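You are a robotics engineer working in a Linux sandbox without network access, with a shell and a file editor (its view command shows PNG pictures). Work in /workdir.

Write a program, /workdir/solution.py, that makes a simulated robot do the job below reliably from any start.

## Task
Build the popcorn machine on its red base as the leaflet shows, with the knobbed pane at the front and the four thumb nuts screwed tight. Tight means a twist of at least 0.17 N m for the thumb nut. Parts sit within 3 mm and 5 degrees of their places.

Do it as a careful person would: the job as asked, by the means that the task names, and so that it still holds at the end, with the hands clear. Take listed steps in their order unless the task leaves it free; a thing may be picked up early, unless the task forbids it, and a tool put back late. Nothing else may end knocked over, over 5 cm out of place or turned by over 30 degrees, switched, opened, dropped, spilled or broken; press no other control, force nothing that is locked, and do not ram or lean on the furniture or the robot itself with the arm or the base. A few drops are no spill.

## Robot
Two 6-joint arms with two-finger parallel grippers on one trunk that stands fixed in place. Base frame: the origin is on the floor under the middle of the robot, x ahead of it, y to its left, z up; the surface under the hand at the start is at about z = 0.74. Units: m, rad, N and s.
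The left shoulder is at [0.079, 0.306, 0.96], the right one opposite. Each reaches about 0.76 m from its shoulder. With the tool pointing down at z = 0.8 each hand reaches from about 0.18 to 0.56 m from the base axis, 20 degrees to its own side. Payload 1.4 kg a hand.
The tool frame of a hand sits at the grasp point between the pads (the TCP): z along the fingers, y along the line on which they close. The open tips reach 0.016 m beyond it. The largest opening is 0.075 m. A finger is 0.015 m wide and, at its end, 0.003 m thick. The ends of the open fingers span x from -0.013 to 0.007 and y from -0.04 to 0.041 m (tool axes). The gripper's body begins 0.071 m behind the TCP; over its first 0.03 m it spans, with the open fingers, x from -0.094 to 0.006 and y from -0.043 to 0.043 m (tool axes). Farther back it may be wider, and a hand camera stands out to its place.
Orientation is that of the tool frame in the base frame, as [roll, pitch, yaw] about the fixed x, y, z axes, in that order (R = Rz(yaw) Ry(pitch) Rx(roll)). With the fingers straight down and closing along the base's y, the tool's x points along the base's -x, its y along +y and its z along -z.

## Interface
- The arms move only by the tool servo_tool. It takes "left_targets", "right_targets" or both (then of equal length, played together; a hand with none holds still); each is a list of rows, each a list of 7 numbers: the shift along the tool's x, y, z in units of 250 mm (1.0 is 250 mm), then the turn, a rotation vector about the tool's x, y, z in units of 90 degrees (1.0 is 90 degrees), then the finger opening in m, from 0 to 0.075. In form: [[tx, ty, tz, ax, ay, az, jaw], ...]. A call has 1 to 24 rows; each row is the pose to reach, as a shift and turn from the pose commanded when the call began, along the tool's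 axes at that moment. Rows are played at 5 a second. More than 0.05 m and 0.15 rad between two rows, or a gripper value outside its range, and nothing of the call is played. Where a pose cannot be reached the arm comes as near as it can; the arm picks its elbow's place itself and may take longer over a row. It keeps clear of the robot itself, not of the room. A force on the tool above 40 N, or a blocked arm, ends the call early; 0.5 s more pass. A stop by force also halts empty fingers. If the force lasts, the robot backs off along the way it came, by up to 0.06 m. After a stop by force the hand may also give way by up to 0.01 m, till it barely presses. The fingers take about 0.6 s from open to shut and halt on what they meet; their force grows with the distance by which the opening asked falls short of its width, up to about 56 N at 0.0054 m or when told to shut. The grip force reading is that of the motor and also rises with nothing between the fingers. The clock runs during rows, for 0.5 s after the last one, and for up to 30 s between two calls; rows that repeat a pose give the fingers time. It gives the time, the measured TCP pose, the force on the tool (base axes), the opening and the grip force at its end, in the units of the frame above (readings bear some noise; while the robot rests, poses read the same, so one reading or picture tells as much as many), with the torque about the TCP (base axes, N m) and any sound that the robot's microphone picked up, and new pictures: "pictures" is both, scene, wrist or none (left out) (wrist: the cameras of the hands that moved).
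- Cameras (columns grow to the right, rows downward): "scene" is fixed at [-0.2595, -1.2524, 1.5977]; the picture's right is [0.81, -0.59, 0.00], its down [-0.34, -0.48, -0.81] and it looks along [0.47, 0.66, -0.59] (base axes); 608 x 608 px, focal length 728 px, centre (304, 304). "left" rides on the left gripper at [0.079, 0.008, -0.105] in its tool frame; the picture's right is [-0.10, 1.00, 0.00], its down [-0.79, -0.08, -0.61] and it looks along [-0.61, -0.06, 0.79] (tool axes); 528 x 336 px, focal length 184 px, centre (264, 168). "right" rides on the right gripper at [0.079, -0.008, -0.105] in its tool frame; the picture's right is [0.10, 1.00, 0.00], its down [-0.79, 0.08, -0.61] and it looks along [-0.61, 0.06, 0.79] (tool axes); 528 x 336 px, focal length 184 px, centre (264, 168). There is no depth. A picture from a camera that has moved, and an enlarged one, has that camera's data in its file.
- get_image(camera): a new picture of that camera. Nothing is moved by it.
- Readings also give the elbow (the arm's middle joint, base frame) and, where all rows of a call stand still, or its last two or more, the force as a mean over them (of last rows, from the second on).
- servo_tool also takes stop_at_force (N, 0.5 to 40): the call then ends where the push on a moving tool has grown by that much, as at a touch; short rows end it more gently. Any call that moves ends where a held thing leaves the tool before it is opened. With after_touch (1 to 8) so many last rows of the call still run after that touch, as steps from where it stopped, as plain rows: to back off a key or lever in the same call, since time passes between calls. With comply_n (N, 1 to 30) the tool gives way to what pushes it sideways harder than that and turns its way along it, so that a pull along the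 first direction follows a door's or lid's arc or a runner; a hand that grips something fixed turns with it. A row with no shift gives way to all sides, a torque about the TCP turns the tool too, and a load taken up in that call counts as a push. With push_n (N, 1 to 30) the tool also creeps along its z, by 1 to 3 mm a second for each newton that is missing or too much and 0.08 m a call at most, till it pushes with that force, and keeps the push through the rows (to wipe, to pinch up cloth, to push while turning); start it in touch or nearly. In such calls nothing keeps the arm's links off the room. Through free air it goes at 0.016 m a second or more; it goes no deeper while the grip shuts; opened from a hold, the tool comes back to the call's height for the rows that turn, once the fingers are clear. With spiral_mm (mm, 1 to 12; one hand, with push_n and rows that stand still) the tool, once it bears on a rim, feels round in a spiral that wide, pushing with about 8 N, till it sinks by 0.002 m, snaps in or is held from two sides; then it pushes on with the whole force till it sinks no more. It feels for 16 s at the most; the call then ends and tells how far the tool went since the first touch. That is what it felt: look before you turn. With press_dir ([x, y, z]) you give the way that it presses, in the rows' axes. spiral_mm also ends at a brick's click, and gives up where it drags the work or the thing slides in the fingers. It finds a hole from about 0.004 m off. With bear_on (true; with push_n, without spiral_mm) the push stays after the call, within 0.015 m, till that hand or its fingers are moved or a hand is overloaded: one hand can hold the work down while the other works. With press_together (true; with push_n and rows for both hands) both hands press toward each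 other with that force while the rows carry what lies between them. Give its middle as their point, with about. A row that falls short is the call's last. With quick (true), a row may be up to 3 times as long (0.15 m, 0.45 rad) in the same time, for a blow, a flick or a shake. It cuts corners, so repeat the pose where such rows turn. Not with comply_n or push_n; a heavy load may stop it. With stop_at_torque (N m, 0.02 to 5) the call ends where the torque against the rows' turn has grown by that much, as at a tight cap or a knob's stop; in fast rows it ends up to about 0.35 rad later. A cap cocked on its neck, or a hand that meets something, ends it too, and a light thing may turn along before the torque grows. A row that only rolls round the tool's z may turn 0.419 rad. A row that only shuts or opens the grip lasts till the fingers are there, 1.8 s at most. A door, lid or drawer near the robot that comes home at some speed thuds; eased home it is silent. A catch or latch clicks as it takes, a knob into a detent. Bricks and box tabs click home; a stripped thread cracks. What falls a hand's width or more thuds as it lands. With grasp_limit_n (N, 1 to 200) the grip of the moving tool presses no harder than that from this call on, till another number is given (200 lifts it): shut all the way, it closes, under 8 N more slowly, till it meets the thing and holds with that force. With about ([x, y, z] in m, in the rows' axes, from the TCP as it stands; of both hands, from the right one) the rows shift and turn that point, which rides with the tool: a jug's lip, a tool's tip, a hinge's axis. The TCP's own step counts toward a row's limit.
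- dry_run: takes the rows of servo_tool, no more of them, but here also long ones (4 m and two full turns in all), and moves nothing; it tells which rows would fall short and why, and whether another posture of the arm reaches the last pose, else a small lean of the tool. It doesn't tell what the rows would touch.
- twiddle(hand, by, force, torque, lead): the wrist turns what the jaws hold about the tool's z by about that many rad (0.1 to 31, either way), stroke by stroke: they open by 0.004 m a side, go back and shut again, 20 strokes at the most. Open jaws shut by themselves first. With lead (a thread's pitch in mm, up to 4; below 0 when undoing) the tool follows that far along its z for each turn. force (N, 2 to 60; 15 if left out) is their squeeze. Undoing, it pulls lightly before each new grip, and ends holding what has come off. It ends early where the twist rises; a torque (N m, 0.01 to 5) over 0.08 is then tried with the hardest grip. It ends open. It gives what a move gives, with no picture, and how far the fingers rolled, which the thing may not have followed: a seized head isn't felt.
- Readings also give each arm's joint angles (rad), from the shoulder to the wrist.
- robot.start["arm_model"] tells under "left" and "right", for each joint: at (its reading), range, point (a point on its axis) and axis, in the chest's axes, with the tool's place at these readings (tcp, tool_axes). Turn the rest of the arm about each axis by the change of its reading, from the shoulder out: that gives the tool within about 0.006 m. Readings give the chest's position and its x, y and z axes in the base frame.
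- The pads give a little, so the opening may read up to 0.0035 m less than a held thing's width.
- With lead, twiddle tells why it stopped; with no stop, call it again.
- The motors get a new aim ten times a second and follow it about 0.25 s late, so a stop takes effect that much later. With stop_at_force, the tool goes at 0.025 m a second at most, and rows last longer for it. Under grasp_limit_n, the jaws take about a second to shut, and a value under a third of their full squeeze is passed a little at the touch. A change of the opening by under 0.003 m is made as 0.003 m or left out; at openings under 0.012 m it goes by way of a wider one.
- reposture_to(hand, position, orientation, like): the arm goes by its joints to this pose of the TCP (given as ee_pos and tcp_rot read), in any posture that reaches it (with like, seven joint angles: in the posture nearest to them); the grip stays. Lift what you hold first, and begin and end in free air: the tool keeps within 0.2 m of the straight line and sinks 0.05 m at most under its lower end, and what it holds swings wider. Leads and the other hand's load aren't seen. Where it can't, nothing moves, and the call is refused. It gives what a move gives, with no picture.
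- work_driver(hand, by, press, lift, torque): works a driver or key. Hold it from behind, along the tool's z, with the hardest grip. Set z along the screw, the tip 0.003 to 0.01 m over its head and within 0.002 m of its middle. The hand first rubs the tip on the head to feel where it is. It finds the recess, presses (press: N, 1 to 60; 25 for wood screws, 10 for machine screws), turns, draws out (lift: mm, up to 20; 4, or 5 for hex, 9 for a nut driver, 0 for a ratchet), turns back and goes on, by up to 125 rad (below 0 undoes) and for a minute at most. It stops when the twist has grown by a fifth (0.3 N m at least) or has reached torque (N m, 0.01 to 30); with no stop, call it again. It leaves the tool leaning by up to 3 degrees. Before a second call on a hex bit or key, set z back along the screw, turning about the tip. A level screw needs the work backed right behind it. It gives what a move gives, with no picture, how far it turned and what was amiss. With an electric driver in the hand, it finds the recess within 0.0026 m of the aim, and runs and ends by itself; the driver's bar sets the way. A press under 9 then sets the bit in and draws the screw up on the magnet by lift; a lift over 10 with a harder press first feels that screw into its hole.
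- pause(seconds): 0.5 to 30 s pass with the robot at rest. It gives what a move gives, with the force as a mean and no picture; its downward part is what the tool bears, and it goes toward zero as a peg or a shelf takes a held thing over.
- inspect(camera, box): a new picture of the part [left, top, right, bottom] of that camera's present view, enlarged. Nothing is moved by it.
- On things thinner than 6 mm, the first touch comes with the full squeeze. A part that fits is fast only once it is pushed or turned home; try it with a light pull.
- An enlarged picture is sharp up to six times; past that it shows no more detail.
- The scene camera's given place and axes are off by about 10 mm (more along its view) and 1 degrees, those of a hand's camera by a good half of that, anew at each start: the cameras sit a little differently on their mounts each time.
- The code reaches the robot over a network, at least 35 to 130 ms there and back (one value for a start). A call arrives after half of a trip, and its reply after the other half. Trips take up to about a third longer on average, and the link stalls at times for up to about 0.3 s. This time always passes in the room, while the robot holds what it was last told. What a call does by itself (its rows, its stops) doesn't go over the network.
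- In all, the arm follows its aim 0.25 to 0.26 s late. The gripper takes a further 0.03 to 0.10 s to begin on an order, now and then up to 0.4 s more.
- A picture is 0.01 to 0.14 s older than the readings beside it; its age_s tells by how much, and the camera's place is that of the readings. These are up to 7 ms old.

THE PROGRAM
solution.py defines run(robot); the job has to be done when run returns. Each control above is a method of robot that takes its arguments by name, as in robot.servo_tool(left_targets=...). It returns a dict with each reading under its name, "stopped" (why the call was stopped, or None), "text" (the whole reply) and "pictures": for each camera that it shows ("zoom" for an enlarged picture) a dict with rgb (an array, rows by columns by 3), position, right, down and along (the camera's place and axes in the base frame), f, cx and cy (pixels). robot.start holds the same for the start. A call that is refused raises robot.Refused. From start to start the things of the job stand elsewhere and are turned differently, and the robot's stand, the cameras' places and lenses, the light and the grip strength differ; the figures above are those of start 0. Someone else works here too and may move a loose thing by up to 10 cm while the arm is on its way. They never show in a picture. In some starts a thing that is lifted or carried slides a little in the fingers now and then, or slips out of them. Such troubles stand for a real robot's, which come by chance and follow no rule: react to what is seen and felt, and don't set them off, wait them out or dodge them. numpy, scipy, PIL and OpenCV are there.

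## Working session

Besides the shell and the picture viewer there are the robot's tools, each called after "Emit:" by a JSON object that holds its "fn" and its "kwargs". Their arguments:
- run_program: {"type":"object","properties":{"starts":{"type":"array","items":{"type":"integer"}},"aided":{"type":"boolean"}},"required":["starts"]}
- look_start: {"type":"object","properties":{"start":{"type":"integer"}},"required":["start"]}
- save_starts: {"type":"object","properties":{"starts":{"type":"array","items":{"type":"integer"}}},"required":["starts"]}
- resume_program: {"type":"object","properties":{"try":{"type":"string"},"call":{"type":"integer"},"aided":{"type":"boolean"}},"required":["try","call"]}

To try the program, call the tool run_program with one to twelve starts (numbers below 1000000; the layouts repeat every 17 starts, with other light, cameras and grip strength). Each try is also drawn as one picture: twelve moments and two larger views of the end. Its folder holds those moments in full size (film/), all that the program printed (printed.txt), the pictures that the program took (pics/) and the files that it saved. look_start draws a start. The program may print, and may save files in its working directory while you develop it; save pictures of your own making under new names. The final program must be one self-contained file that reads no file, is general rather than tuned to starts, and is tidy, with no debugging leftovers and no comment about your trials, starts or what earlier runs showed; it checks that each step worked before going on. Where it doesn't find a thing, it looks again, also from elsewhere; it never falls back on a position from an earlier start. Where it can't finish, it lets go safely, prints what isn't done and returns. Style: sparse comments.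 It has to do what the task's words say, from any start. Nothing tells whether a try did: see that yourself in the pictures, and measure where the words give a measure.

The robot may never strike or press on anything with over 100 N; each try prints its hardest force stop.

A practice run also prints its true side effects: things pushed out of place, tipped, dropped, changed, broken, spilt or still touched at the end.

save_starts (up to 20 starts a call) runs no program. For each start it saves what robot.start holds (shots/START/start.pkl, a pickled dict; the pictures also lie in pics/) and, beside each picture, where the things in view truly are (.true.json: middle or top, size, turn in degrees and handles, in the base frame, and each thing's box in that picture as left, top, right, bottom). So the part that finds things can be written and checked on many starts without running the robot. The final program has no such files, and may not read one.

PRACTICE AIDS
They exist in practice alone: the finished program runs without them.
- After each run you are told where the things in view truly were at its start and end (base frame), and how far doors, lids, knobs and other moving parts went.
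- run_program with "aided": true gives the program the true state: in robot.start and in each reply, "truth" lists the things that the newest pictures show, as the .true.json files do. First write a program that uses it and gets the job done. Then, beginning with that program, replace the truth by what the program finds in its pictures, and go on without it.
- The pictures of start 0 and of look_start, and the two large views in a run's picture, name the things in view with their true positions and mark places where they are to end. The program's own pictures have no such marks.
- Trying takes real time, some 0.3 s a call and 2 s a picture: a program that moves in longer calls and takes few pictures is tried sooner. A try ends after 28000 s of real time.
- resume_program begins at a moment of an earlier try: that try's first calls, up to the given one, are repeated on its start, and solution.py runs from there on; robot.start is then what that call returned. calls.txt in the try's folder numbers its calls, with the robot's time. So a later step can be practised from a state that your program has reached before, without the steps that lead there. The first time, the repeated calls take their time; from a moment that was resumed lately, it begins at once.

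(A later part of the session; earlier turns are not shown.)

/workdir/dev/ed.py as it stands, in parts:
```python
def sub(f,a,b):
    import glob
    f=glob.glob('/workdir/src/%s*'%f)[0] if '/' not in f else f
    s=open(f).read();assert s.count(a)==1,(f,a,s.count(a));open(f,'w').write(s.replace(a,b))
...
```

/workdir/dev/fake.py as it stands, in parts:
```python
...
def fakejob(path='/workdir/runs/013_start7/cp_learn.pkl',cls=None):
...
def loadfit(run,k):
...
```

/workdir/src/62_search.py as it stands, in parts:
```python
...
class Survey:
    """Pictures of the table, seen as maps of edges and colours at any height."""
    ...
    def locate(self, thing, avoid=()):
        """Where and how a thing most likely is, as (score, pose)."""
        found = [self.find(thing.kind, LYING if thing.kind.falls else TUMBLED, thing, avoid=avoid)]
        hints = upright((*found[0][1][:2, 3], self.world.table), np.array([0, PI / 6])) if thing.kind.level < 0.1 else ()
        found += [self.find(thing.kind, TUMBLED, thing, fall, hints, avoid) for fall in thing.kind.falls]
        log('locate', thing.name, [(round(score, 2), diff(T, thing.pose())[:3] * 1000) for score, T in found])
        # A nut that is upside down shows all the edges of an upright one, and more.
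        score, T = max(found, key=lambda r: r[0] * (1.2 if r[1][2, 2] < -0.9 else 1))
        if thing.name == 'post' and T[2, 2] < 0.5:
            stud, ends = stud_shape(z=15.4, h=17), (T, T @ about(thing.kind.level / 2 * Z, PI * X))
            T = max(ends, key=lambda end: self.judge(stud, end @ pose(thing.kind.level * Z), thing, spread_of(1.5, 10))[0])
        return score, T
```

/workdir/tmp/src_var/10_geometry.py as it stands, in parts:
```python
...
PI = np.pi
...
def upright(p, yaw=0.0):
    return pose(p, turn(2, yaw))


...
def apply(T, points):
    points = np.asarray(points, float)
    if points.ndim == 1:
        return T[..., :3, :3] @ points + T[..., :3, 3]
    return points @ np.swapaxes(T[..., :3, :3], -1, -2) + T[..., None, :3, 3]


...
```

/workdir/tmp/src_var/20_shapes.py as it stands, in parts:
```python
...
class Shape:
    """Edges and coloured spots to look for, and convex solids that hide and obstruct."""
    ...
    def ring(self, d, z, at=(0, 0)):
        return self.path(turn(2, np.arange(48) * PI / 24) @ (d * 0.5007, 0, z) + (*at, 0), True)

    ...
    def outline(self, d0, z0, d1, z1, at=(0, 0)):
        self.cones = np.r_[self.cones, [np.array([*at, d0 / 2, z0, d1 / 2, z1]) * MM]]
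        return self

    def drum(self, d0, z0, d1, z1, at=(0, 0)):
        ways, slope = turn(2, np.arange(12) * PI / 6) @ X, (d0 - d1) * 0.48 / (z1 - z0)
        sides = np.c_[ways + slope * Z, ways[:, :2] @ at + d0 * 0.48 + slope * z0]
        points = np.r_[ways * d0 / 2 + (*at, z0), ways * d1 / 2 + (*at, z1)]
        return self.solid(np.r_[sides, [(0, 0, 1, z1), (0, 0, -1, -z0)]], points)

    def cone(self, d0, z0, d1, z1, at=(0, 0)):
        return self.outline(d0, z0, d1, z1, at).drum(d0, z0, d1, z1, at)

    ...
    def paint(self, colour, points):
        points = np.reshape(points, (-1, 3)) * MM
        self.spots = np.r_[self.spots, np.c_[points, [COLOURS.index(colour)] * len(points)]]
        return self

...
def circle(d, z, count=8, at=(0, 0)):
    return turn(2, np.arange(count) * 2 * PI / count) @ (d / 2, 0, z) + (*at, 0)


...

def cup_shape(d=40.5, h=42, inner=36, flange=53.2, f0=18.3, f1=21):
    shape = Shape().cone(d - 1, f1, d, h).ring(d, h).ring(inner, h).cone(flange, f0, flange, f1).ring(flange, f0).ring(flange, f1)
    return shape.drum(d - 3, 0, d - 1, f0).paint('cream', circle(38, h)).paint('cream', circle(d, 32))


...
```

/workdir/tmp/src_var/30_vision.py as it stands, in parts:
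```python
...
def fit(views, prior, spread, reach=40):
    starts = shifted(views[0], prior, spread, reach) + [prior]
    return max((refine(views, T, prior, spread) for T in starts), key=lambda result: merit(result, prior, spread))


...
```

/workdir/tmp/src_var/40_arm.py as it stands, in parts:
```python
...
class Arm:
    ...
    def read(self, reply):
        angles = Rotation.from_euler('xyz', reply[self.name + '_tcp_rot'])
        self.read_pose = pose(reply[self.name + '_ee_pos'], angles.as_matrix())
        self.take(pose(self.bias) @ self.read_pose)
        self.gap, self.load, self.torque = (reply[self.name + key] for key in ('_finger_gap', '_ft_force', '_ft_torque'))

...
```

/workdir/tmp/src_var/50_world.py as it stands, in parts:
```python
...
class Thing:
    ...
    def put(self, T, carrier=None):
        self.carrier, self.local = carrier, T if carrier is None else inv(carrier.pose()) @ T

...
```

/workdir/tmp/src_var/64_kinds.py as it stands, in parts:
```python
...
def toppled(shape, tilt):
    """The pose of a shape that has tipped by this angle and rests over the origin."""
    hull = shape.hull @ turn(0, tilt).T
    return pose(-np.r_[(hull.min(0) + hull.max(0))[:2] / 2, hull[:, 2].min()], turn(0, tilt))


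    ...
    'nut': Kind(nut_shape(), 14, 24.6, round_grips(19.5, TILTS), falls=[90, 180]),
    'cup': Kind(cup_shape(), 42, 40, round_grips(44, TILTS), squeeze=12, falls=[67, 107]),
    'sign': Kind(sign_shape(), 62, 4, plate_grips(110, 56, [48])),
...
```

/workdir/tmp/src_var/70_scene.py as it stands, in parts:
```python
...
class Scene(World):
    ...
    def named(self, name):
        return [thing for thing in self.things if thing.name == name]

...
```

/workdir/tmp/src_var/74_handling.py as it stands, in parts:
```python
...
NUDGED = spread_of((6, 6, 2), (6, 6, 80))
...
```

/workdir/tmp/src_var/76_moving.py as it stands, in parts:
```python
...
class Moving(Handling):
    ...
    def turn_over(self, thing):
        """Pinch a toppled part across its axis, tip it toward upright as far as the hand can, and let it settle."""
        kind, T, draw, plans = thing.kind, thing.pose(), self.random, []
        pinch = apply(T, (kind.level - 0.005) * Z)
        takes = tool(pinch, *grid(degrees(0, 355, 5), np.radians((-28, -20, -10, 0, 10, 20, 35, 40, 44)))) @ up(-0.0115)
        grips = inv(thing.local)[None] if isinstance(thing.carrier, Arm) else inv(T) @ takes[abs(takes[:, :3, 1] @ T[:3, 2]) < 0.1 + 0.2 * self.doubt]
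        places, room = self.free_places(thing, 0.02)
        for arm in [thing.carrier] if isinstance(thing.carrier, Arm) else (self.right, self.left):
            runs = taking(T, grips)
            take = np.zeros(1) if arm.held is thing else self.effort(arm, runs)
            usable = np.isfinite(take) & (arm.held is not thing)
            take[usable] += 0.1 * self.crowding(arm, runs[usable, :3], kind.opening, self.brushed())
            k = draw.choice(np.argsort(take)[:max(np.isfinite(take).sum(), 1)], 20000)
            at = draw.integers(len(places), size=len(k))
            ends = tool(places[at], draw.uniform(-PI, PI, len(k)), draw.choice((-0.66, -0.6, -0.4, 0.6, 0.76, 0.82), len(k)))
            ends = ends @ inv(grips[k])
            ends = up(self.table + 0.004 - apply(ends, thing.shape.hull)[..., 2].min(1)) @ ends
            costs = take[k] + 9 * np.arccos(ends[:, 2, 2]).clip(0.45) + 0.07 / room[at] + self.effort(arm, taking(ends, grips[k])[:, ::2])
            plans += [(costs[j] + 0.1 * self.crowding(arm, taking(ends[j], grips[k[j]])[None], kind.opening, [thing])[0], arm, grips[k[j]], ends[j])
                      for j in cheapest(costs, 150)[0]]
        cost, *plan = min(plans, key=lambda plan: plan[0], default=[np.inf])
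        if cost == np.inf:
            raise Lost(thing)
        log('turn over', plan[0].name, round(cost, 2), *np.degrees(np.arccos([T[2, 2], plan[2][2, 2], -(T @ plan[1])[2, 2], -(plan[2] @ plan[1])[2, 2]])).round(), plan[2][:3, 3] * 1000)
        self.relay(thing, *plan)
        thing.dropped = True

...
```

```bash
cd /workdir && cat dev/w_mix.py && cat dev/ed.py && cat dev/replay.py && grep -a "^\[1[89]\|^\[179" runs/040_start212/log.txt | cut -c1-220 | head -60; ls runs/040_start212/pics | head -5; ls runs/040_start212/pics | wc -l
```

```text
START=int(os.getcwd().split('start')[-1])
def check(job,robot,tag):
    try:
        tr=scene(robot,'after_%s'%tag)
        b=[t for t in tr if 'machine base' in t['name']]
        if not b: return
        B=upright(np.array(b[0]['centre']),np.radians(b[0]['yaw']))
        log('TRUTH',tag,[(TN.get(t['name'],t['name']),(apply(inv(B),np.array(t['centre']))*1000+(0,-3,2)).round().tolist(),t.get('tilt')) for t in tr if t is not b[0] and norm(np.array(t['centre'][:2])-B[:2,3])<.13 and t['centre'][2]>.79])
    except Exception: log(traceback.format_exc())
def clock(robot): return 'wall %.0f cpu %.0f sim %.0f'%(time.time()-T0,time.process_time(),robot.last['time'])
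SETS={};DROP={};NOW=[0];_pick=Job.pick
def pick(s,arm,thing,*a):
    _pick(s,arm,thing,*a)
    mode=DROP.pop((START,NOW[0]),0)
    if mode:
        here=thing.pose();near=min((t for t in s.things if t is not thing and t.carrier is None and t.name in('stirrer','lid','roof','nut','heater')),key=lambda t:norm((t.pose()-here)[:2,3]),default=thing)
        rng=np.random.default_rng(START+NOW[0])
        for k in range(300):
            way=turn(2,rng.uniform(-PI,PI))@X*rng.uniform(.03,.09)+Z*rng.uniform(0,.02)
            if mode==2 and k<200 and near is not thing: way=(near.pose()-here)[:3,3]*(1,1,0)+turn(2,rng.uniform(-PI,PI))@X*rng.uniform(.035,.06)+Z*rng.uniform(0,.02)
            T=pose(way)@arm.pose();q,room=arm.joints(np.array([T,up(.08)@T]))
            if room.min()>.05 and here[0,3]+way[0]>s.table_edge+.05 and s.clearance(arm,q[0],thing.kind.opening,load=(thing,thing.local))[0]>.012: break
        else: q=None
        if q is not None: s.travel(arm,q[0])
        log('TEST DROP',thing.name,mode,k,near.name,thing.pose()[:3,3]*1000);arm.grip(thing.kind.opening+.01);arm.line(up(.08)@arm.pose());thing.local=inv(arm.pose())@pose(turn(2,rng.uniform(-PI,PI))@X*.04-.08*Z)@thing.pose()
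        log('TEST FELL',[(t['name'],np.array(t['centre'])*1000,t.get('tilt')) for t in scene(arm.robot,'fell_%d'%Spy.n) if TN.get(t['name'],t['name'])==thing.name]);arm.grip(0,6)
Job.pick=pick
TIPS={}
def tip(job,name,times):
    import textwrap
    src=open(__file__ if '__file__' in globals() else '/workdir/solution.py').read();i=src.index('    def turn_over');src=src[i:src.index('    def plan_relay',i)]
    ns=dict(globals());exec(textwrap.dedent(src).replace('np.arccos(ends[:, 2, 2])','np.arccos(-ends[:, 2, 2])'),ns)
    th=min((t for t in job.named(name) if not t.fitted),key=lambda t:norm(t.pose()[:3,3]-(.35,-.1,.74)))
    for _ in range(times):
        try: log('TEST TIP');job.doubt=0;ns['turn_over'](job,th);job.refind(th);log('TEST TIPPED',th.pose()[2,2].round(2));scene(job.left.robot,'tipped_%d'%Spy.n)
        except Trouble as t: log('TEST TIP failed',t);job.withdraw()
def body(job,robot):
    log('START',time.strftime('%X'))
    if not job.things: job.learn();save(job,'learn')
    order=MODES.get(START,range(20))
    for k,step in enumerate(job.steps()):
        if k==5: save(job,'drag')
        if k>max(order): break
        if k not in order: continue
        NOW[0]=k;log('STEP',k,step[:1],clock(robot));globals().update(SETS.get((START,k),{}))
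        if (START,k) in TIPS: tip(job,*TIPS[START,k])
        try: job.step(*step)
        except Trouble as t:
            log('GAVE UP',k,t);job.withdraw()
            if step[0] in('post','roof'): break
            if step[0]=='nut':
                for n in job.named('nut'): n.fitted=n.fitted or n.carrier is job.base
        save(job,'%d'%k);check(job,robot,k)
    job.withdraw();log('END',clock(robot))
run=guarded(None,body)
def sub(f,a,b):
    import glob
    f=glob.glob('/workdir/src/%s*'%f)[0] if '/' not in f else f
    s=open(f).read();assert s.count(a)==1,(f,a,s.count(a));open(f,'w').write(s.replace(a,b))
def cut(f,a,b,new):
    """replace from the start of a up to the start of b"""
    import glob
    f=glob.glob('/workdir/src/%s*'%f)[0] if '/' not in f else f
    s=open(f).read();assert s.count(a)==1,(f,a,s.count(a));i=s.index(a);j=s.index(b,i+1) if b else len(s);open(f,'w').write(s[:i]+new+s[j:])
# offline replay of a tidy run's pictures
exec(open('/workdir/dev/fake.py').read())
import json,os
np.set_printoptions(precision=1,suppress=True,linewidth=220)
class Spy: n=0
VERB=[0];OVER=[]
def log(*a):
    if VERB[0]: print(*a)
def shot(*a): pass
def seen(views,T,prior,score):
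    name=next((n for n,k in KINDS.items() if k.shape is views[0][0]),'frame')+'/'+views[0][1].arm.name[0]
    log('     fit',len(OVER),name,'%.2f'%score,'%.2f'%colour_match(views[0],T),diff(T,prior)*1000);OVER.append((name,views,T,prior,score))
def overlay(ks,cols=2,which=2):
    ims=[]
    for k in ks:
        for v in OVER[k][1]:
            im=draw(v,OVER[k][which])[::-1,::-1,::-1].copy();cv2.putText(im,'%d %s %.2f'%(k,OVER[k][0],OVER[k][4]),(3,16),0,.55,(0,255,255),2);ims.append(im)
    ims+=[0*ims[0]]*(-len(ims)%cols);cv2.imwrite('/workdir/tmp/x.png',np.vstack([np.hstack(ims[i:i+cols]) for i in range(0,len(ims),cols)]))
class Film:
    def __init__(s,run):
        s.files=sorted((int(os.path.basename(f).split('_')[0]),f) for f in glob.glob('/workdir/runs/%s/pics/*_zoom.json'%run));s.i=0
    def seek(s,k): s.i=next(i for i,(n,_) in enumerate(s.files) if n>=k)
    def data(s,i):
        f=s.files[i][1];d=json.load(open(f));d['rgb']=cv2.imread(f[:-4]+'png')[...,::-1].copy();return d
    def pose(s,arm,i): return inverse(Arm.camera_of(json.load(open(s.files[i][1])))@inv(arm.given_mount),arm.side)[0]
    def photo(s,arm):
        d=s.data(s.i);arm.q=s.pose(arm,s.i);s.i+=1;return Picture(d,arm)
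def bind(job,film):
    for a in(job.left,job.right):
        a.photo=lambda box=None,a=a:film.photo(a)
        def grip(jaw,rows=4,a=a,**k): a.jaw=a.gap=jaw
        a.grip=grip
    def travel(arm,q): arm.q=q
    job.travel=travel
def learned(run):
    k=int(run.split('start')[-1]);f='/workdir/tmp/cal_%s.pkl'%run;film=Film(run)
    start=pickle.load(open('/workdir/shots/%d/start.pkl'%k,'rb'));job=Job(types.SimpleNamespace(start=start,Refused=KeyError))
    if os.path.exists(f):
        arms,things,rest=pickle.load(open(f,'rb'));vars(job).update(rest)
        for a,d in zip((job.left,job.right),arms): vars(a).update(d)
        for n,T,sh in things:
            if sh is None: job.add(n,T)
            else: S=Shape();vars(S).update(sh);job.things.append(Thing(n,S,T))
        job.base=job.named('base')[0];bind(job,film)
    else:
        bind(job,film);job.learn()
        pickle.dump(([{k:getattr(a,k) for k in('offset','mount','give','shift','grey')} for a in(job.left,job.right)],[(t.name,t.local,None if t.kind else vars(t.shape)) for t in job.things],dict(table=job.table,table_edge=job.table_edge)),open(f,'wb'))
    return job,film
[180] TEST FELL [('heater ring', array([ 342., -369.,  757.]), 13)]
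[182] CHECKPOINT trouble_0182 time 264
[182] TROUBLE the heater is not where it was persist>install>fetch>pick>grip>send>send:754
[183] view right 0.26 -0.02 0.0 0.0
[187]    fit 0187_24 heater/r 0.00 0.47 [-16.    5.4  -1.2   3.6  -8.8 -53.5]
[189] view left 0.26 0.89 0.0 0.0
[194]    fit 0194_25 heater/l 0.00 0.35 [ -9.3   0.5   1.9  11.9   3.4 -45.9]
[197] locate heater [(np.float64(0.47), array([-18.3,  19.6,   1. ]))]
[197] view right 0.18 -0.32 0.0 0.0
[1793]    fit 1793_527 cup/r 0.72 0.97 [ 0.9  1.  -1.5 -0.5 -0.5  0.4]
[1795]    fit 1795_528 cup/r 0.72 0.92 [ 0.5  0.5  0.2 -0.4 -0.2 -0. ]
[1799] gap cup 39.4
[1801]    fit 1801_529 cup/r 0.62 0.66 [ 0.5  0.2  0.6 -3.6 -5.4 -0. ]
[1802] TEST DROP cup 1 0 heater [ 279.3 -473.5  793.2]
[1806] TEST FELL []
[1808] CHECKPOINT trouble_1808 time 3211
[1808] TROUBLE the cup is not where it was persist>install>fetch>pick>grip>send>send:754
[1809] view right 0.25 -0.17 0.0 0.0
[1813]    fit 1813_530 cup/r 0.00 0.90 [ 10.8  15.    4.   -3.    6.2 -22.2]
[1815] view left 0.46 0.69 0.0 0.0
[1820]    fit 1820_531 cup/l 0.00 0.13 [-27.6   3.7  -0.4  16.5   2.  -40.8]
[1823] locate cup [(np.float64(0.42), array([ 98.8, -68.6,  -0.2])), (np.float64(0.24), array([101. , -43.4,  16.9])), (np.float64(0.38), array([ 87. , -56.6,  31.7]))]
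[1823] view right 0.19 0.03 0.0 0.0
[1826] locate cup [(np.float64(0.31), array([ 2.9, -0.2,  0. ])), (np.float64(0.14), array([ 21.2, -10.5,  17. ])), (np.float64(0.18), array([-5.8, 13.7, 29.8]))]
[1826] direct cup 0.77
[1832]    fit 1832_532 cup/r 0.00 0.68 [ 1.9 -1.1  0.3 -3.5 -8.9 18.8]
[1834] CHECKPOINT trouble_1834 time 3265
[1834] TROUBLE the cup is not where it was persist>install>fetch>pick>pick>grasp:1547
[1835] view right 0.25 0.15 0.0 0.0
[1839]    fit 1839_533 cup/r 0.39 0.77 [ 0.7 -0.9 -0.6  0.1  0.2  9. ]
[1841] view right 0.19 0.02 0.0 0.0
[1844] locate cup [(np.float64(0.36), array([-1. ,  0.4,  0.6])), (np.float64(0.15), array([ 7.7, 24.9, 18.1])), (np.float64(0.18), array([-14.2,   7.7,  29.6]))]
[1844] direct cup 0.82
[1849]    fit 1849_534 cup/r 0.00 0.63 [  0.5  -2.7   1.3   2.5  -0.1 -85.5]
[1851] CHECKPOINT trouble_1851 time 3291
[1851] TROUBLE the cup is not where it was persist>install>fetch>pick>pick>grasp:1547
[1852] view right 0.26 0.13 0.0 0.0
[1856]    fit 1856_535 cup/r 0.40 0.76 [-0.5 -1.7 -0.8 -0.3  0.1 -1.2]
[1858] view right 0.19 -0.12 0.0 0.0
[1861] locate cup [(np.float64(0.56), array([-1.2,  3.3,  1. ])), (np.float64(0.15), array([ 20.7, -10.8,  17.3])), (np.float64(0.14), array([-13.7,  24.6,  31.9]))]
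[1861] direct cup 0.83
[1866]    fit 1866_536 cup/r 0.00 0.67 [  1.7  -3.7   1.7  -5.4   0.6 -45.6]
[1868] CHECKPOINT trouble_1868 time 3317
[1868] TROUBLE the cup is not where it was persist>install>fetch>pick>pick>grasp:1547
[1869] view right 0.27 0.02 0.0 0.0
[1873]    fit 1873_537 cup/r 0.46 0.90 [ 2.7 -0.8 -1.  -0.4 -1.  -3.2]
[1875] view right 0.18 0.07 0.0 0.0
[1878] locate cup [(np.float64(0.29), array([-0.9, -0.9,  0.8])), (np.float64(0.12), array([  0.5, -21.9,  18. ])), (np.float64(0.23), array([-12.5,  18. ,  29.7]))]
[1878] direct cup 0.84
[1883]    fit 1883_538 cup/r 0.00 0.64 [ 2.5  0.   1.4 -7.8 -2.7 51.1]
[1885] CHECKPOINT trouble_1885 time 3345
[1885] TROUBLE the cup is not where it was persist>install>fetch>pick>pick>grasp:1547
[1886] view right 0.27 0.18 0.0 0.0
[1890]    fit 1890_539 cup/r 0.38 0.76 [ 2.1  1.3 -0.7  0.   0.6  2.3]
[1892] view right 0.18 0.06 0.0 0.0
[1895] locate cup [(np.float64(0.31), array([-3.4, -1.7,  1. ])), (np.float64(0.12), array([-28.9,  -1.5,  18.9])), (np.float64(0.24), array([-2.7, 21.1, 29.6]))]
[1895] direct cup 0.82
[1900]    fit 1900_540 cup/r 0.00 0.60 [   3.4    0.3    2.3    4.2    5.9 -113.7]
[1902] CHECKPOINT trouble_1902 time 3372
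[1902] TROUBLE the cup is not where it was persist>install>fetch>pick>pick>grasp:1547
170_zoom.json
170_zoom.png
171_zoom.json
171_zoom.png
172_zoom.json
108
```

```bash
cd /workdir && ls runs/040_start212/fits | tr '\n' ' ' | cut -c1-1500; echo; ls runs/040_start212/posture_* | tr '\n' ' '; python - <<'E'
import cv2,glob,numpy as np
fs=sorted(glob.glob('/workdir/runs/040_start212/posture_1[89]*.png'))[:3]+sorted(glob.glob('/workdir/runs/040_start212/fits/18[346]*.jpg'))[:3]
ims=[cv2.resize(cv2.imread(f),(528,336)) for f in fs]
cv2.imwrite('/workdir/tmp/x.png',np.vstack([np.hstack(ims[:3]),np.hstack(ims[3:6])]))
E
sed -n 1,112p src/20_shapes.py
```

```text
0171_22.jpg 0171_22.pkl 0175_23.jpg 0175_23.pkl 0187_24.jpg 0187_24.pkl 0194_25.jpg 0194_25.pkl 0208_26.jpg 0208_26.pkl 0215_27.jpg 0215_27.pkl 0228_28.jpg 0228_28.pkl 0235_29.jpg 0235_29.pkl 0248_30.jpg 0248_30.pkl 0255_31.jpg 0255_31.pkl 0262_32.jpg 0262_32.pkl 0276_33.jpg 0276_33.pkl 0283_34.jpg 0283_34.pkl 0296_35.jpg 0296_35.pkl 0303_36.jpg 0303_36.pkl 0316_37.jpg 0316_37.pkl 0323_38.jpg 0323_38.pkl 0336_39.jpg 0336_39.pkl 0343_40.jpg 0343_40.pkl 0356_41.jpg 0356_41.pkl 0363_42.jpg 0363_42.pkl 0370_43.jpg 0370_43.pkl 0384_44.jpg 0384_44.pkl 0391_45.jpg 0391_45.pkl 0398_46.jpg 0398_46.pkl 0412_47.jpg 0412_47.pkl 0419_48.jpg 0419_48.pkl 0432_49.jpg 0432_49.pkl 0441_50.jpg 0441_50.pkl 0443_51.jpg 0443_51.pkl 0448_52.jpg 0448_52.pkl 0452_53.jpg 0452_53.pkl 0457_54.jpg 0457_54.pkl 1795_528.jpg 1795_528.pkl 1801_529.jpg 1801_529.pkl 1813_530.jpg 1813_530.pkl 1820_531.jpg 1820_531.pkl 1832_532.jpg 1832_532.pkl 1839_533.jpg 1839_533.pkl 1849_534.jpg 1849_534.pkl 1856_535.jpg 1856_535.pkl 1866_536.jpg 1866_536.pkl 1873_537.jpg 1873_537.pkl 1883_538.jpg 1883_538.pkl 1890_539.jpg 1890_539.pkl 1900_540.jpg 1900_540.pkl 1907_541.jpg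 1907_541.pkl 1917_542.jpg 1917_542.pkl 1924_543.jpg 1924_543.pkl 1931_544.jpg 1931_544.pkl 1942_545.jpg 1942_545.pkl 1949_546.jpg 1949_546.pkl 1959_547.jpg 1959_547.pkl 1966_548.jpg 1966_548.pkl 1973_549.jpg 1973_549.pkl 1984_550.jpg 1984_550.pkl 1991_551.jpg 1991_551.pkl 2001_552.jpg 2001_552.pkl 2008_553.jpg 2008_553.pkl 2015_554.jpg 2015_554.pkl 2026_5

runs/040_start212/posture_1826.png runs/040_start212/posture_1844.png runs/040_start212/posture_1861.png runs/040_start212/posture_1878.png runs/040_start212/posture_1895.png runs/040_start212/posture_1912.png runs/040_start212/posture_1937.png runs/040_start212/posture_1954.png runs/040_start212/posture_1979.png runs/040_start212/posture_1996.png runs/040_start212/posture_200.png runs/040_start212/posture_2021.png runs/040_start212/posture_203.png runs/040_start212/posture_220.png runs/040_start212/posture_223.png runs/040_start212/posture_240.png runs/040_start212/posture_243.png runs/040_start212/posture_268.png runs/040_start212/posture_271.png runs/040_start212/posture_288.png runs/040_start212/posture_291.png runs/040_start212/posture_308.png runs/040_start212/posture_311.png runs/040_start212/posture_328.png runs/040_start212/posture_331.png runs/040_start212/posture_348.png runs/040_start212/posture_351.png runs/040_start212/posture_376.png runs/040_start212/posture_379.png runs/040_start212/posture_404.png runs/040_start212/posture_407.png runs/040_start212/posture_424.png runs/040_start212/posture_427.png # ---------------------------------------------------------------- shapes (sizes in mm)

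class Shape:
    """Edges and coloured spots to look for, and convex solids that hide and obstruct."""

    def __init__(self, period=0.0):
        self.period = period
        self.lines = np.zeros((0, 2, 3))
        self.cones = np.zeros((0, 6))
        self.spots = np.zeros((0, 4))
        self.solids = np.zeros((0, 14, 4))
        self.opaque = np.zeros(0, bool)
        self.hull = np.zeros((0, 3))

    def path(self, points, closed=False):
        points = np.asarray(points, float) * MM
        pairs = np.stack([points, np.roll(points, -1, 0)], 1)
        self.lines = np.concatenate([self.lines, pairs if closed else pairs[:-1]])
        return self

    def rect(self, a, b, z, at=(0, 0)):
        return self.path(np.c_[CORNERS * (a / 2, b / 2) + at, [z] * 4], True)

    def ring(self, d, z, at=(0, 0)):
        return self.path(turn(2, np.arange(48) * PI / 24) @ (d * 0.5007, 0, z) + (*at, 0), True)

    def solid(self, planes, points, opaque=True):
        planes = np.resize(np.asarray(planes, float), (14, 4)) * (1, 1, 1, MM)
        self.solids = np.concatenate([self.solids, [planes / norm(planes[:, :3], axis=1, keepdims=True)]])
        self.opaque = np.append(self.opaque, opaque)
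        self.hull = np.concatenate([self.hull, np.asarray(points) * MM])
        return self

    def block(self, a, b, z0, z1, at=(0, 0), opaque=True):
        low, high = np.array([at[0] - a / 2, at[1] - b / 2, z0]), np.array([at[0] + a / 2, at[1] + b / 2, z1])
        points = grid(*(np.linspace(l, h, 2 + int((h - l) / 25)) for l, h in zip(low, high))).T
        return self.solid(np.r_[np.c_[np.eye(3), high], np.c_[-np.eye(3), -low]], points, opaque)

    def box(self, a, b, z0, z1, at=(0, 0)):
        for x, y in CORNERS * (a / 2, b / 2) + at:
            self.path([(x, y, z0), (x, y, z1)])
        return self.block(a, b, z0, z1, at).rect(a, b, z0, at).rect(a, b, z1, at)

    def outline(self, d0, z0, d1, z1, at=(0, 0)):
        self.cones = np.r_[self.cones, [np.array([*at, d0 / 2, z0, d1 / 2, z1]) * MM]]
        return self

    def drum(self, d0, z0, d1, z1, at=(0, 0)):
        ways, slope = turn(2, np.arange(12) * PI / 6) @ X, (d0 - d1) * 0.48 / (z1 - z0)
        sides = np.c_[ways + slope * Z, ways[:, :2] @ at + d0 * 0.48 + slope * z0]
        points = np.r_[ways * d0 / 2 + (*at, z0), ways * d1 / 2 + (*at, z1)]
        return self.solid(np.r_[sides, [(0, 0, 1, z1), (0, 0, -1, -z0)]], points)

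    def cone(self, d0, z0, d1, z1, at=(0, 0)):
        return self.outline(d0, z0, d1, z1, at).drum(d0, z0, d1, z1, at)

    def tube(self, d, wall, z0, z1):
        stave = Shape().block(wall * 0.5, (d - wall) * 0.2, z0, z1 - 0.3, (d / 2 - wall * 0.62, 0))
        for k in range(16):
            self.add(stave, upright((0, 0, 0), k * PI / 8))
        return self

    def paint(self, colour, points):
        points = np.reshape(points, (-1, 3)) * MM
        self.spots = np.r_[self.spots, np.c_[points, [COLOURS.index(colour)] * len(points)]]
        return self

    def add(self, other, T=np.eye(4), edges=True):
        normals = other.solids[..., :3] @ T[:3, :3].T
        solids = np.concatenate([normals, other.solids[..., 3:] + normals @ T[:3, 3:]], -1)
        self.solids, self.opaque = np.r_[self.solids, solids], np.r_[self.opaque, other.opaque]
        self.hull = np.r_[self.hull, apply(T, other.hull)]
        if edges:
            cones = other.cones + np.array([0, 0, 0, 1, 0, 1]) * T[2, 3]
            cones[:, :2] = cones[:, :2] @ T[:2, :2].T + T[:2, 3]
            self.cones, self.lines = np.r_[self.cones, cones], np.r_[self.lines, apply(T, other.lines)]
            self.spots = np.r_[self.spots, np.c_[apply(T, other.spots[:, :3]), other.spots[:, 3]]]
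        return self

    def segments(self, eye):
        x, y, r0, z0, r1, z1 = self.cones.T
        ratio = (r0 + (r1 - r0) * (eye[2] - z0) / (z1 - z0)) / np.hypot(eye[0] - x, eye[1] - y)
        out = [self.lines]
        for way in (-1, 1):
            a = np.arctan2(eye[1] - y, eye[0] - x) + way * np.arccos(np.clip(ratio, -1, 1))
            ends = [np.c_[x + r * np.cos(a), y + r * np.sin(a), z] for r, z in ((r0, z0), (r1, z1))]
            out.append(np.stack([ends[0], np.where(abs(ratio)[:, None] < 1, ends[1], ends[0])], 1))
        return np.concatenate(out)

    def hides(self, points, eye, grow):
        solids = self.solids[self.opaque]
        room = solids[..., 3:] + grow - solids[..., :3] @ points.T
        rate = solids[..., :3] @ (eye - points).T
        reach = room / np.where(abs(rate) < 1e-9, 1e-9, rate)
        enter, leave = np.where(rate <= -1e-9, reach, 0).max(1), np.where(rate > -1e-9, reach, 1).min(1)
        return (np.maximum(enter, 0) < np.minimum(leave, 1)).any(0)

    def distance(self, points):
        return (self.solids[..., :3] @ points.T - self.solids[..., 3:]).max(1).min(0)


COLOURS = ('red', 'gold', 'black', 'cream', 'steel')
SOCKETS = CORNERS * (80, 65)
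BASE_TOP = 0.05
CAMERA = 29


def circle(d, z, count=8, at=(0, 0)):
    return turn(2, np.arange(count) * 2 * PI / count) @ (d / 2, 0, z) + (*at, 0)


def base_shape():
```

View /workdir/tmp/x.png

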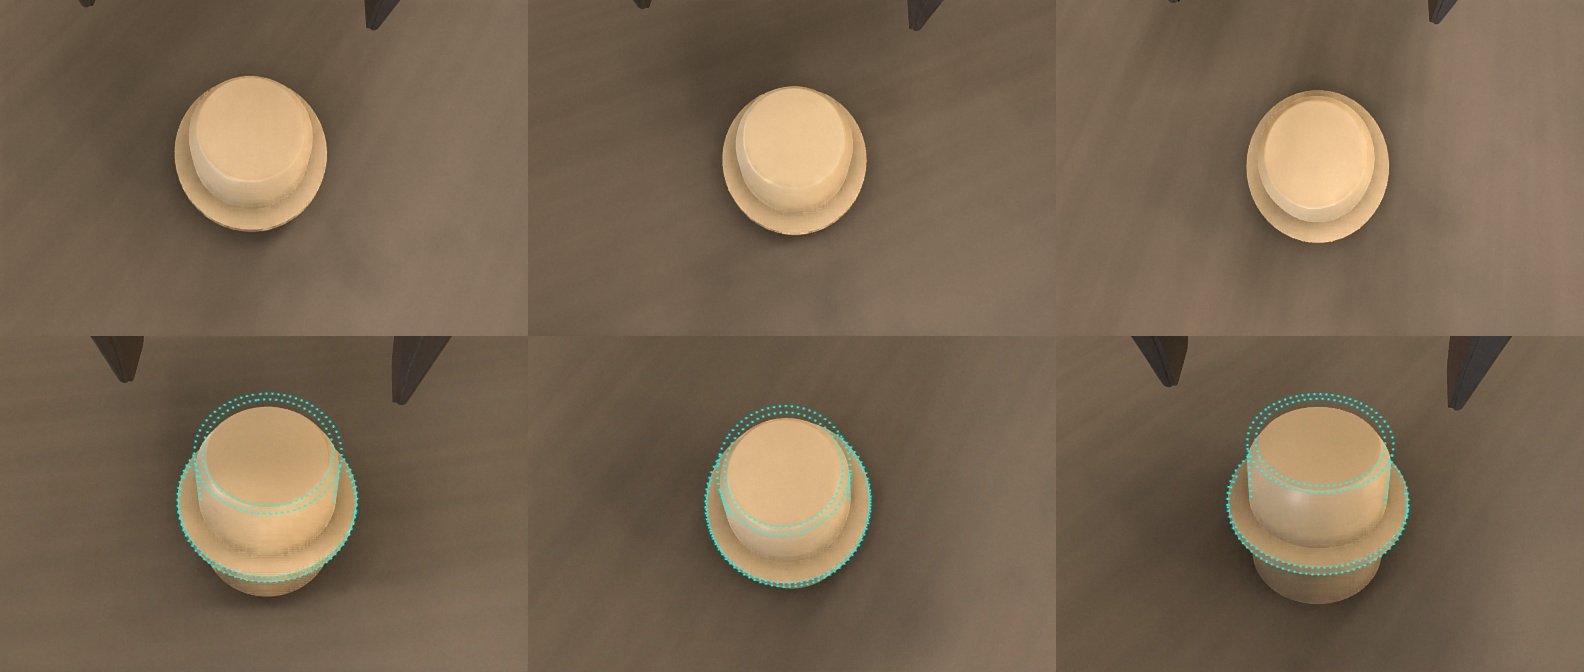

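```bash
cd /workdir && cat > dev/t88.py <<'E'
exec(open('/workdir/dev/fake.py').read())
np.set_printoptions(precision=1,suppress=True,linewidth=220)
def seen(*a): pass
def cup(b,side,d=40.5,h=42,inner=36,flange=53.2,f0=18.3,f1=21):
    s=Shape().cone(d-1,f1,d,h).ring(d,h).ring(inner,h).cone(flange,f0,flange,f1).ring(flange,f0).ring(flange,f1)
    s.drum(d-3,0,d-1,f0).paint('cream',circle(38,h)).paint('cream',circle(d,32)).paint('cream',circle(20,0))
    if b: s.ring(b,0)
    if side: s.outline(side,4,side,f0)
    return s
data=[loadfit('040_start212',k) for k in(532,534,536,538,533,535,537)]
up_=[loadfit('040_start212',k) for k in(528,529)]
for b in(0,32,33,34,35,36,37):
  for side in(0,39.5):
    S=cup(b,side);out=[]
    for name,T,prior,score,views in data:
        P=upright((*prior[:2,3],prior[2,3]),0)@toppled(S,PI)
        f=fit([(S,)+views[0][1:]],P,NUDGED,50);out.append(f[1])
    o2=[fit([(S,)+v[0][1:]],T,NUDGED/4,20)[1] for name,T,prior,score,v in up_]
    print(b,side,np.round(out,2).tolist(),np.round(o2,2).tolist(),[round(u[3],2) for u in up_])
E
python dev/t88.py
```

```text
0 0 [0.7, 0.7, 0.73, 0.63, 0.67, 0.69, 0.65] [0.72, 0.62] [np.float64(0.72), np.float64(0.62)]
0 39.5 [0.67, 0.68, 0.69, 0.58, 0.63, 0.67, 0.63] [0.72, 0.63] [np.float64(0.72), np.float64(0.62)]
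32 0 [0.38, 0.43, 0.45, 0.39, 0.43, 0.44, 0.42] [0.72, 0.63] [np.float64(0.72), np.float64(0.62)]
32 39.5 [0.41, 0.44, 0.47, 0.41, 0.42, 0.43, 0.42] [0.72, 0.63] [np.float64(0.72), np.float64(0.62)]
33 0 [0.47, 0.52, 0.53, 0.44, 0.48, 0.48, 0.46] [0.72, 0.63] [np.float64(0.72), np.float64(0.62)]
33 39.5 [0.46, 0.53, 0.54, 0.45, 0.47, 0.47, 0.46] [0.72, 0.63] [np.float64(0.72), np.float64(0.62)]
34 0 [0.64, 0.7, 0.69, 0.61, 0.59, 0.58, 0.61] [0.72, 0.62] [np.float64(0.72), np.float64(0.62)]
34 39.5 [0.62, 0.68, 0.67, 0.59, 0.57, 0.57, 0.6] [0.72, 0.63] [np.float64(0.72), np.float64(0.62)]
35 0 [0.59, 0.61, 0.69, 0.6, 0.53, 0.59, 0.64] [0.72, 0.62] [np.float64(0.72), np.float64(0.62)]
35 39.5 [0.57, 0.59, 0.68, 0.58, 0.53, 0.58, 0.63] [0.72, 0.62] [np.float64(0.72), np.float64(0.62)]
36 0 [0.5, 0.59, 0.62, 0.47, 0.54, 0.56, 0.46] [0.72, 0.62] [np.float64(0.72), np.float64(0.62)]
36 39.5 [0.48, 0.56, 0.61, 0.46, 0.53, 0.55, 0.46] [0.71, 0.62] [np.float64(0.72), np.float64(0.62)]
37 0 [0.46, 0.48, 0.52, 0.4, 0.45, 0.47, 0.4] [0.68, 0.59] [np.float64(0.72), np.float64(0.62)]
37 39.5 [0.44, 0.46, 0.5, 0.39, 0.45, 0.45, 0.41] [0.67, 0.59] [np.float64(0.72), np.float64(0.62)]
```

```bash
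cd /workdir && cp -r src src_bak16 && cd dev && python - <<'E'
from ed import *
sub('20_',"return shape.drum(d - 3, 0, d - 1, f0).paint('cream', circle(38, h)).paint('cream', circle(d, 32))",
 "shape.drum(d - 3, 0, d - 1, f0).ring(bottom, 0)\n    return shape.paint('cream', circle(38, h)).paint('cream', circle(d, 32)).paint('cream', circle(20, 0))")
sub('20_',"flange=53.2, f0=18.3, f1=21):","flange=53.2, f0=18.3, f1=21, bottom=34.4):")
sub('64_',"falls=[67, 107]","falls=[67, 107, 180]")
sub('62_',"(1.2 if r[1][2, 2] < -0.9 else 1)","(1.2 if thing.name == 'nut' and r[1][2, 2] < -0.9 else 1)")
sub('76_',"pinch = apply(T, (kind.level - 0.005) * Z)","pinch = apply(T, (0.009 if T[2, 2] < -0.9 else kind.level - 0.005) * Z)")
E
cd ..; cat > dev/t89.py <<'E'
exec(open('/workdir/dev/fake.py').read())
np.set_printoptions(precision=1,suppress=True,linewidth=220)
def seen(*a): pass
def log(*a):
    if a[0]=='locate': print('    ',[(float(s),d.round().tolist()) for s,d in a[2]])
    if a[0]=='turn over': print(a)
ks=[('040_start212',k) for k in(528,532,534,536,533,535,537,539,541)]
ks+=[('040_start101',int(l.split()[2].split('_')[1])) for l in open('/workdir/runs/040_start101/log.txt',errors='ignore') if ' fit ' in l and 'cup/' in l][:2]
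for run,k in ks:
    name,T,prior,score,views=loadfit(run,k)
    job=fakejob('/workdir/runs/%s/cp_17.pkl'%run);th=job.named('cup')[0];th.put(prior);p=views[0][1]
    arm=job.right if name[-1]=='r' else job.left;p.arm=arm;p.place=lambda:None
    s,L=Survey(job,[p]).locate(th);print(run,k,name,'%.2f'%score,'-> %.2f'%s,L[2,2].round(2))
    if k in(532,):
        th.put(L);job.relay=lambda *a:None
        for _ in range(3): job.turn_over(th)
E
python dev/t89.py
```

```text
     [(0.66, [0.0, 0.0, 0.0]), (0.12, [20.0, -11.0, 18.0]), (0.2, [-16.0, 12.0, 35.0]), (0.16, [-3.0, 1.0, 46.0])]
040_start212 528 cup/r 0.72 -> 0.66 1.0
     [(0.11, [-2.0, -0.0, 1.0]), (0.13, [20.0, 11.0, 16.0]), (0.3, [-19.0, 2.0, 28.0]), (0.69, [1.0, -1.0, 41.0])]
040_start212 532 cup/r 0.00 -> 0.69 -1.0
('turn over', 'right', np.float64(16.01), np.float64(179.0), np.float64(97.0), np.float64(44.0), np.float64(38.0), array([ 270.1, -679.3,  771.8]))
('turn over', 'right', np.float64(16.01), np.float64(179.0), np.float64(97.0), np.float64(44.0), np.float64(38.0), array([ 296.1, -681.1,  771.8]))
('turn over', 'right', np.float64(16.12), np.float64(179.0), np.float64(97.0), np.float64(44.0), np.float64(38.0), array([ 342.2, -634.8,  771.4]))
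     [(0.11, [-3.0, 2.0, 1.0]), (0.12, [8.0, -16.0, 16.0]), (0.2, [-10.0, 16.0, 31.0]), (0.58, [0.0, -2.0, 41.0])]
040_start212 534 cup/r 0.00 -> 0.58 -1.0
     [(0.1, [1.0, 2.0, 1.0]), (0.12, [2.0, -20.0, 16.0]), (0.21, [3.0, 18.0, 31.0]), (0.54, [2.0, -3.0, 41.0])]
040_start212 536 cup/r 0.00 -> 0.54 -1.0
     [(0.3, [1.0, -1.0, -1.0]), (0.14, [11.0, -19.0, 17.0]), (0.12, [-10.0, 15.0, 30.0]), (0.6, [1.0, -1.0, 39.0])]
040_start212 533 cup/r 0.39 -> 0.60 -1.0
     [(0.32, [-1.0, -2.0, -1.0]), (0.13, [18.0, -12.0, 18.0]), (0.11, [-2.0, 17.0, 31.0]), (0.58, [-0.0, -2.0, 39.0])]
040_start212 535 cup/r 0.40 -> 0.58 -1.0
     [(0.42, [3.0, -1.0, -1.0]), (0.15, [21.0, 9.0, 17.0]), (0.13, [-11.0, 19.0, 31.0]), (0.65, [2.0, -0.0, 39.0])]
040_start212 537 cup/r 0.46 -> 0.65 -1.0
     [(0.29, [2.0, 1.0, -1.0]), (0.14, [20.0, -8.0, 18.0]), (0.14, [-17.0, 3.0, 30.0]), (0.59, [2.0, 1.0, 39.0])]
040_start212 539 cup/r 0.38 -> 0.59 -1.0
     [(0.31, [2.0, 1.0, -1.0]), (0.13, [23.0, 2.0, 18.0]), (0.1, [-1.0, 23.0, 31.0]), (0.57, [3.0, 1.0, 39.0])]
040_start212 541 cup/r 0.40 -> 0.57 -1.0
     [(0.0, [-60.0, 53.0, 0.0]), (0.0, [-60.0, 72.0, 18.0]), (0.0, [-60.0, 73.0, 32.0]), (0.0, [-60.0, 53.0, 42.0])]
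040_start101 45 cup/r 0.68 -> 0.00 1.0
     [(0.0, [-60.0, 30.0, -1.0]), (0.0, [-60.0, 49.0, 16.0]), (0.0, [-60.0, 50.0, 31.0]), (0.0, [-60.0, 30.0, 41.0])]
040_start101 46 cup/r 0.73 -> 0.00 1.0
```

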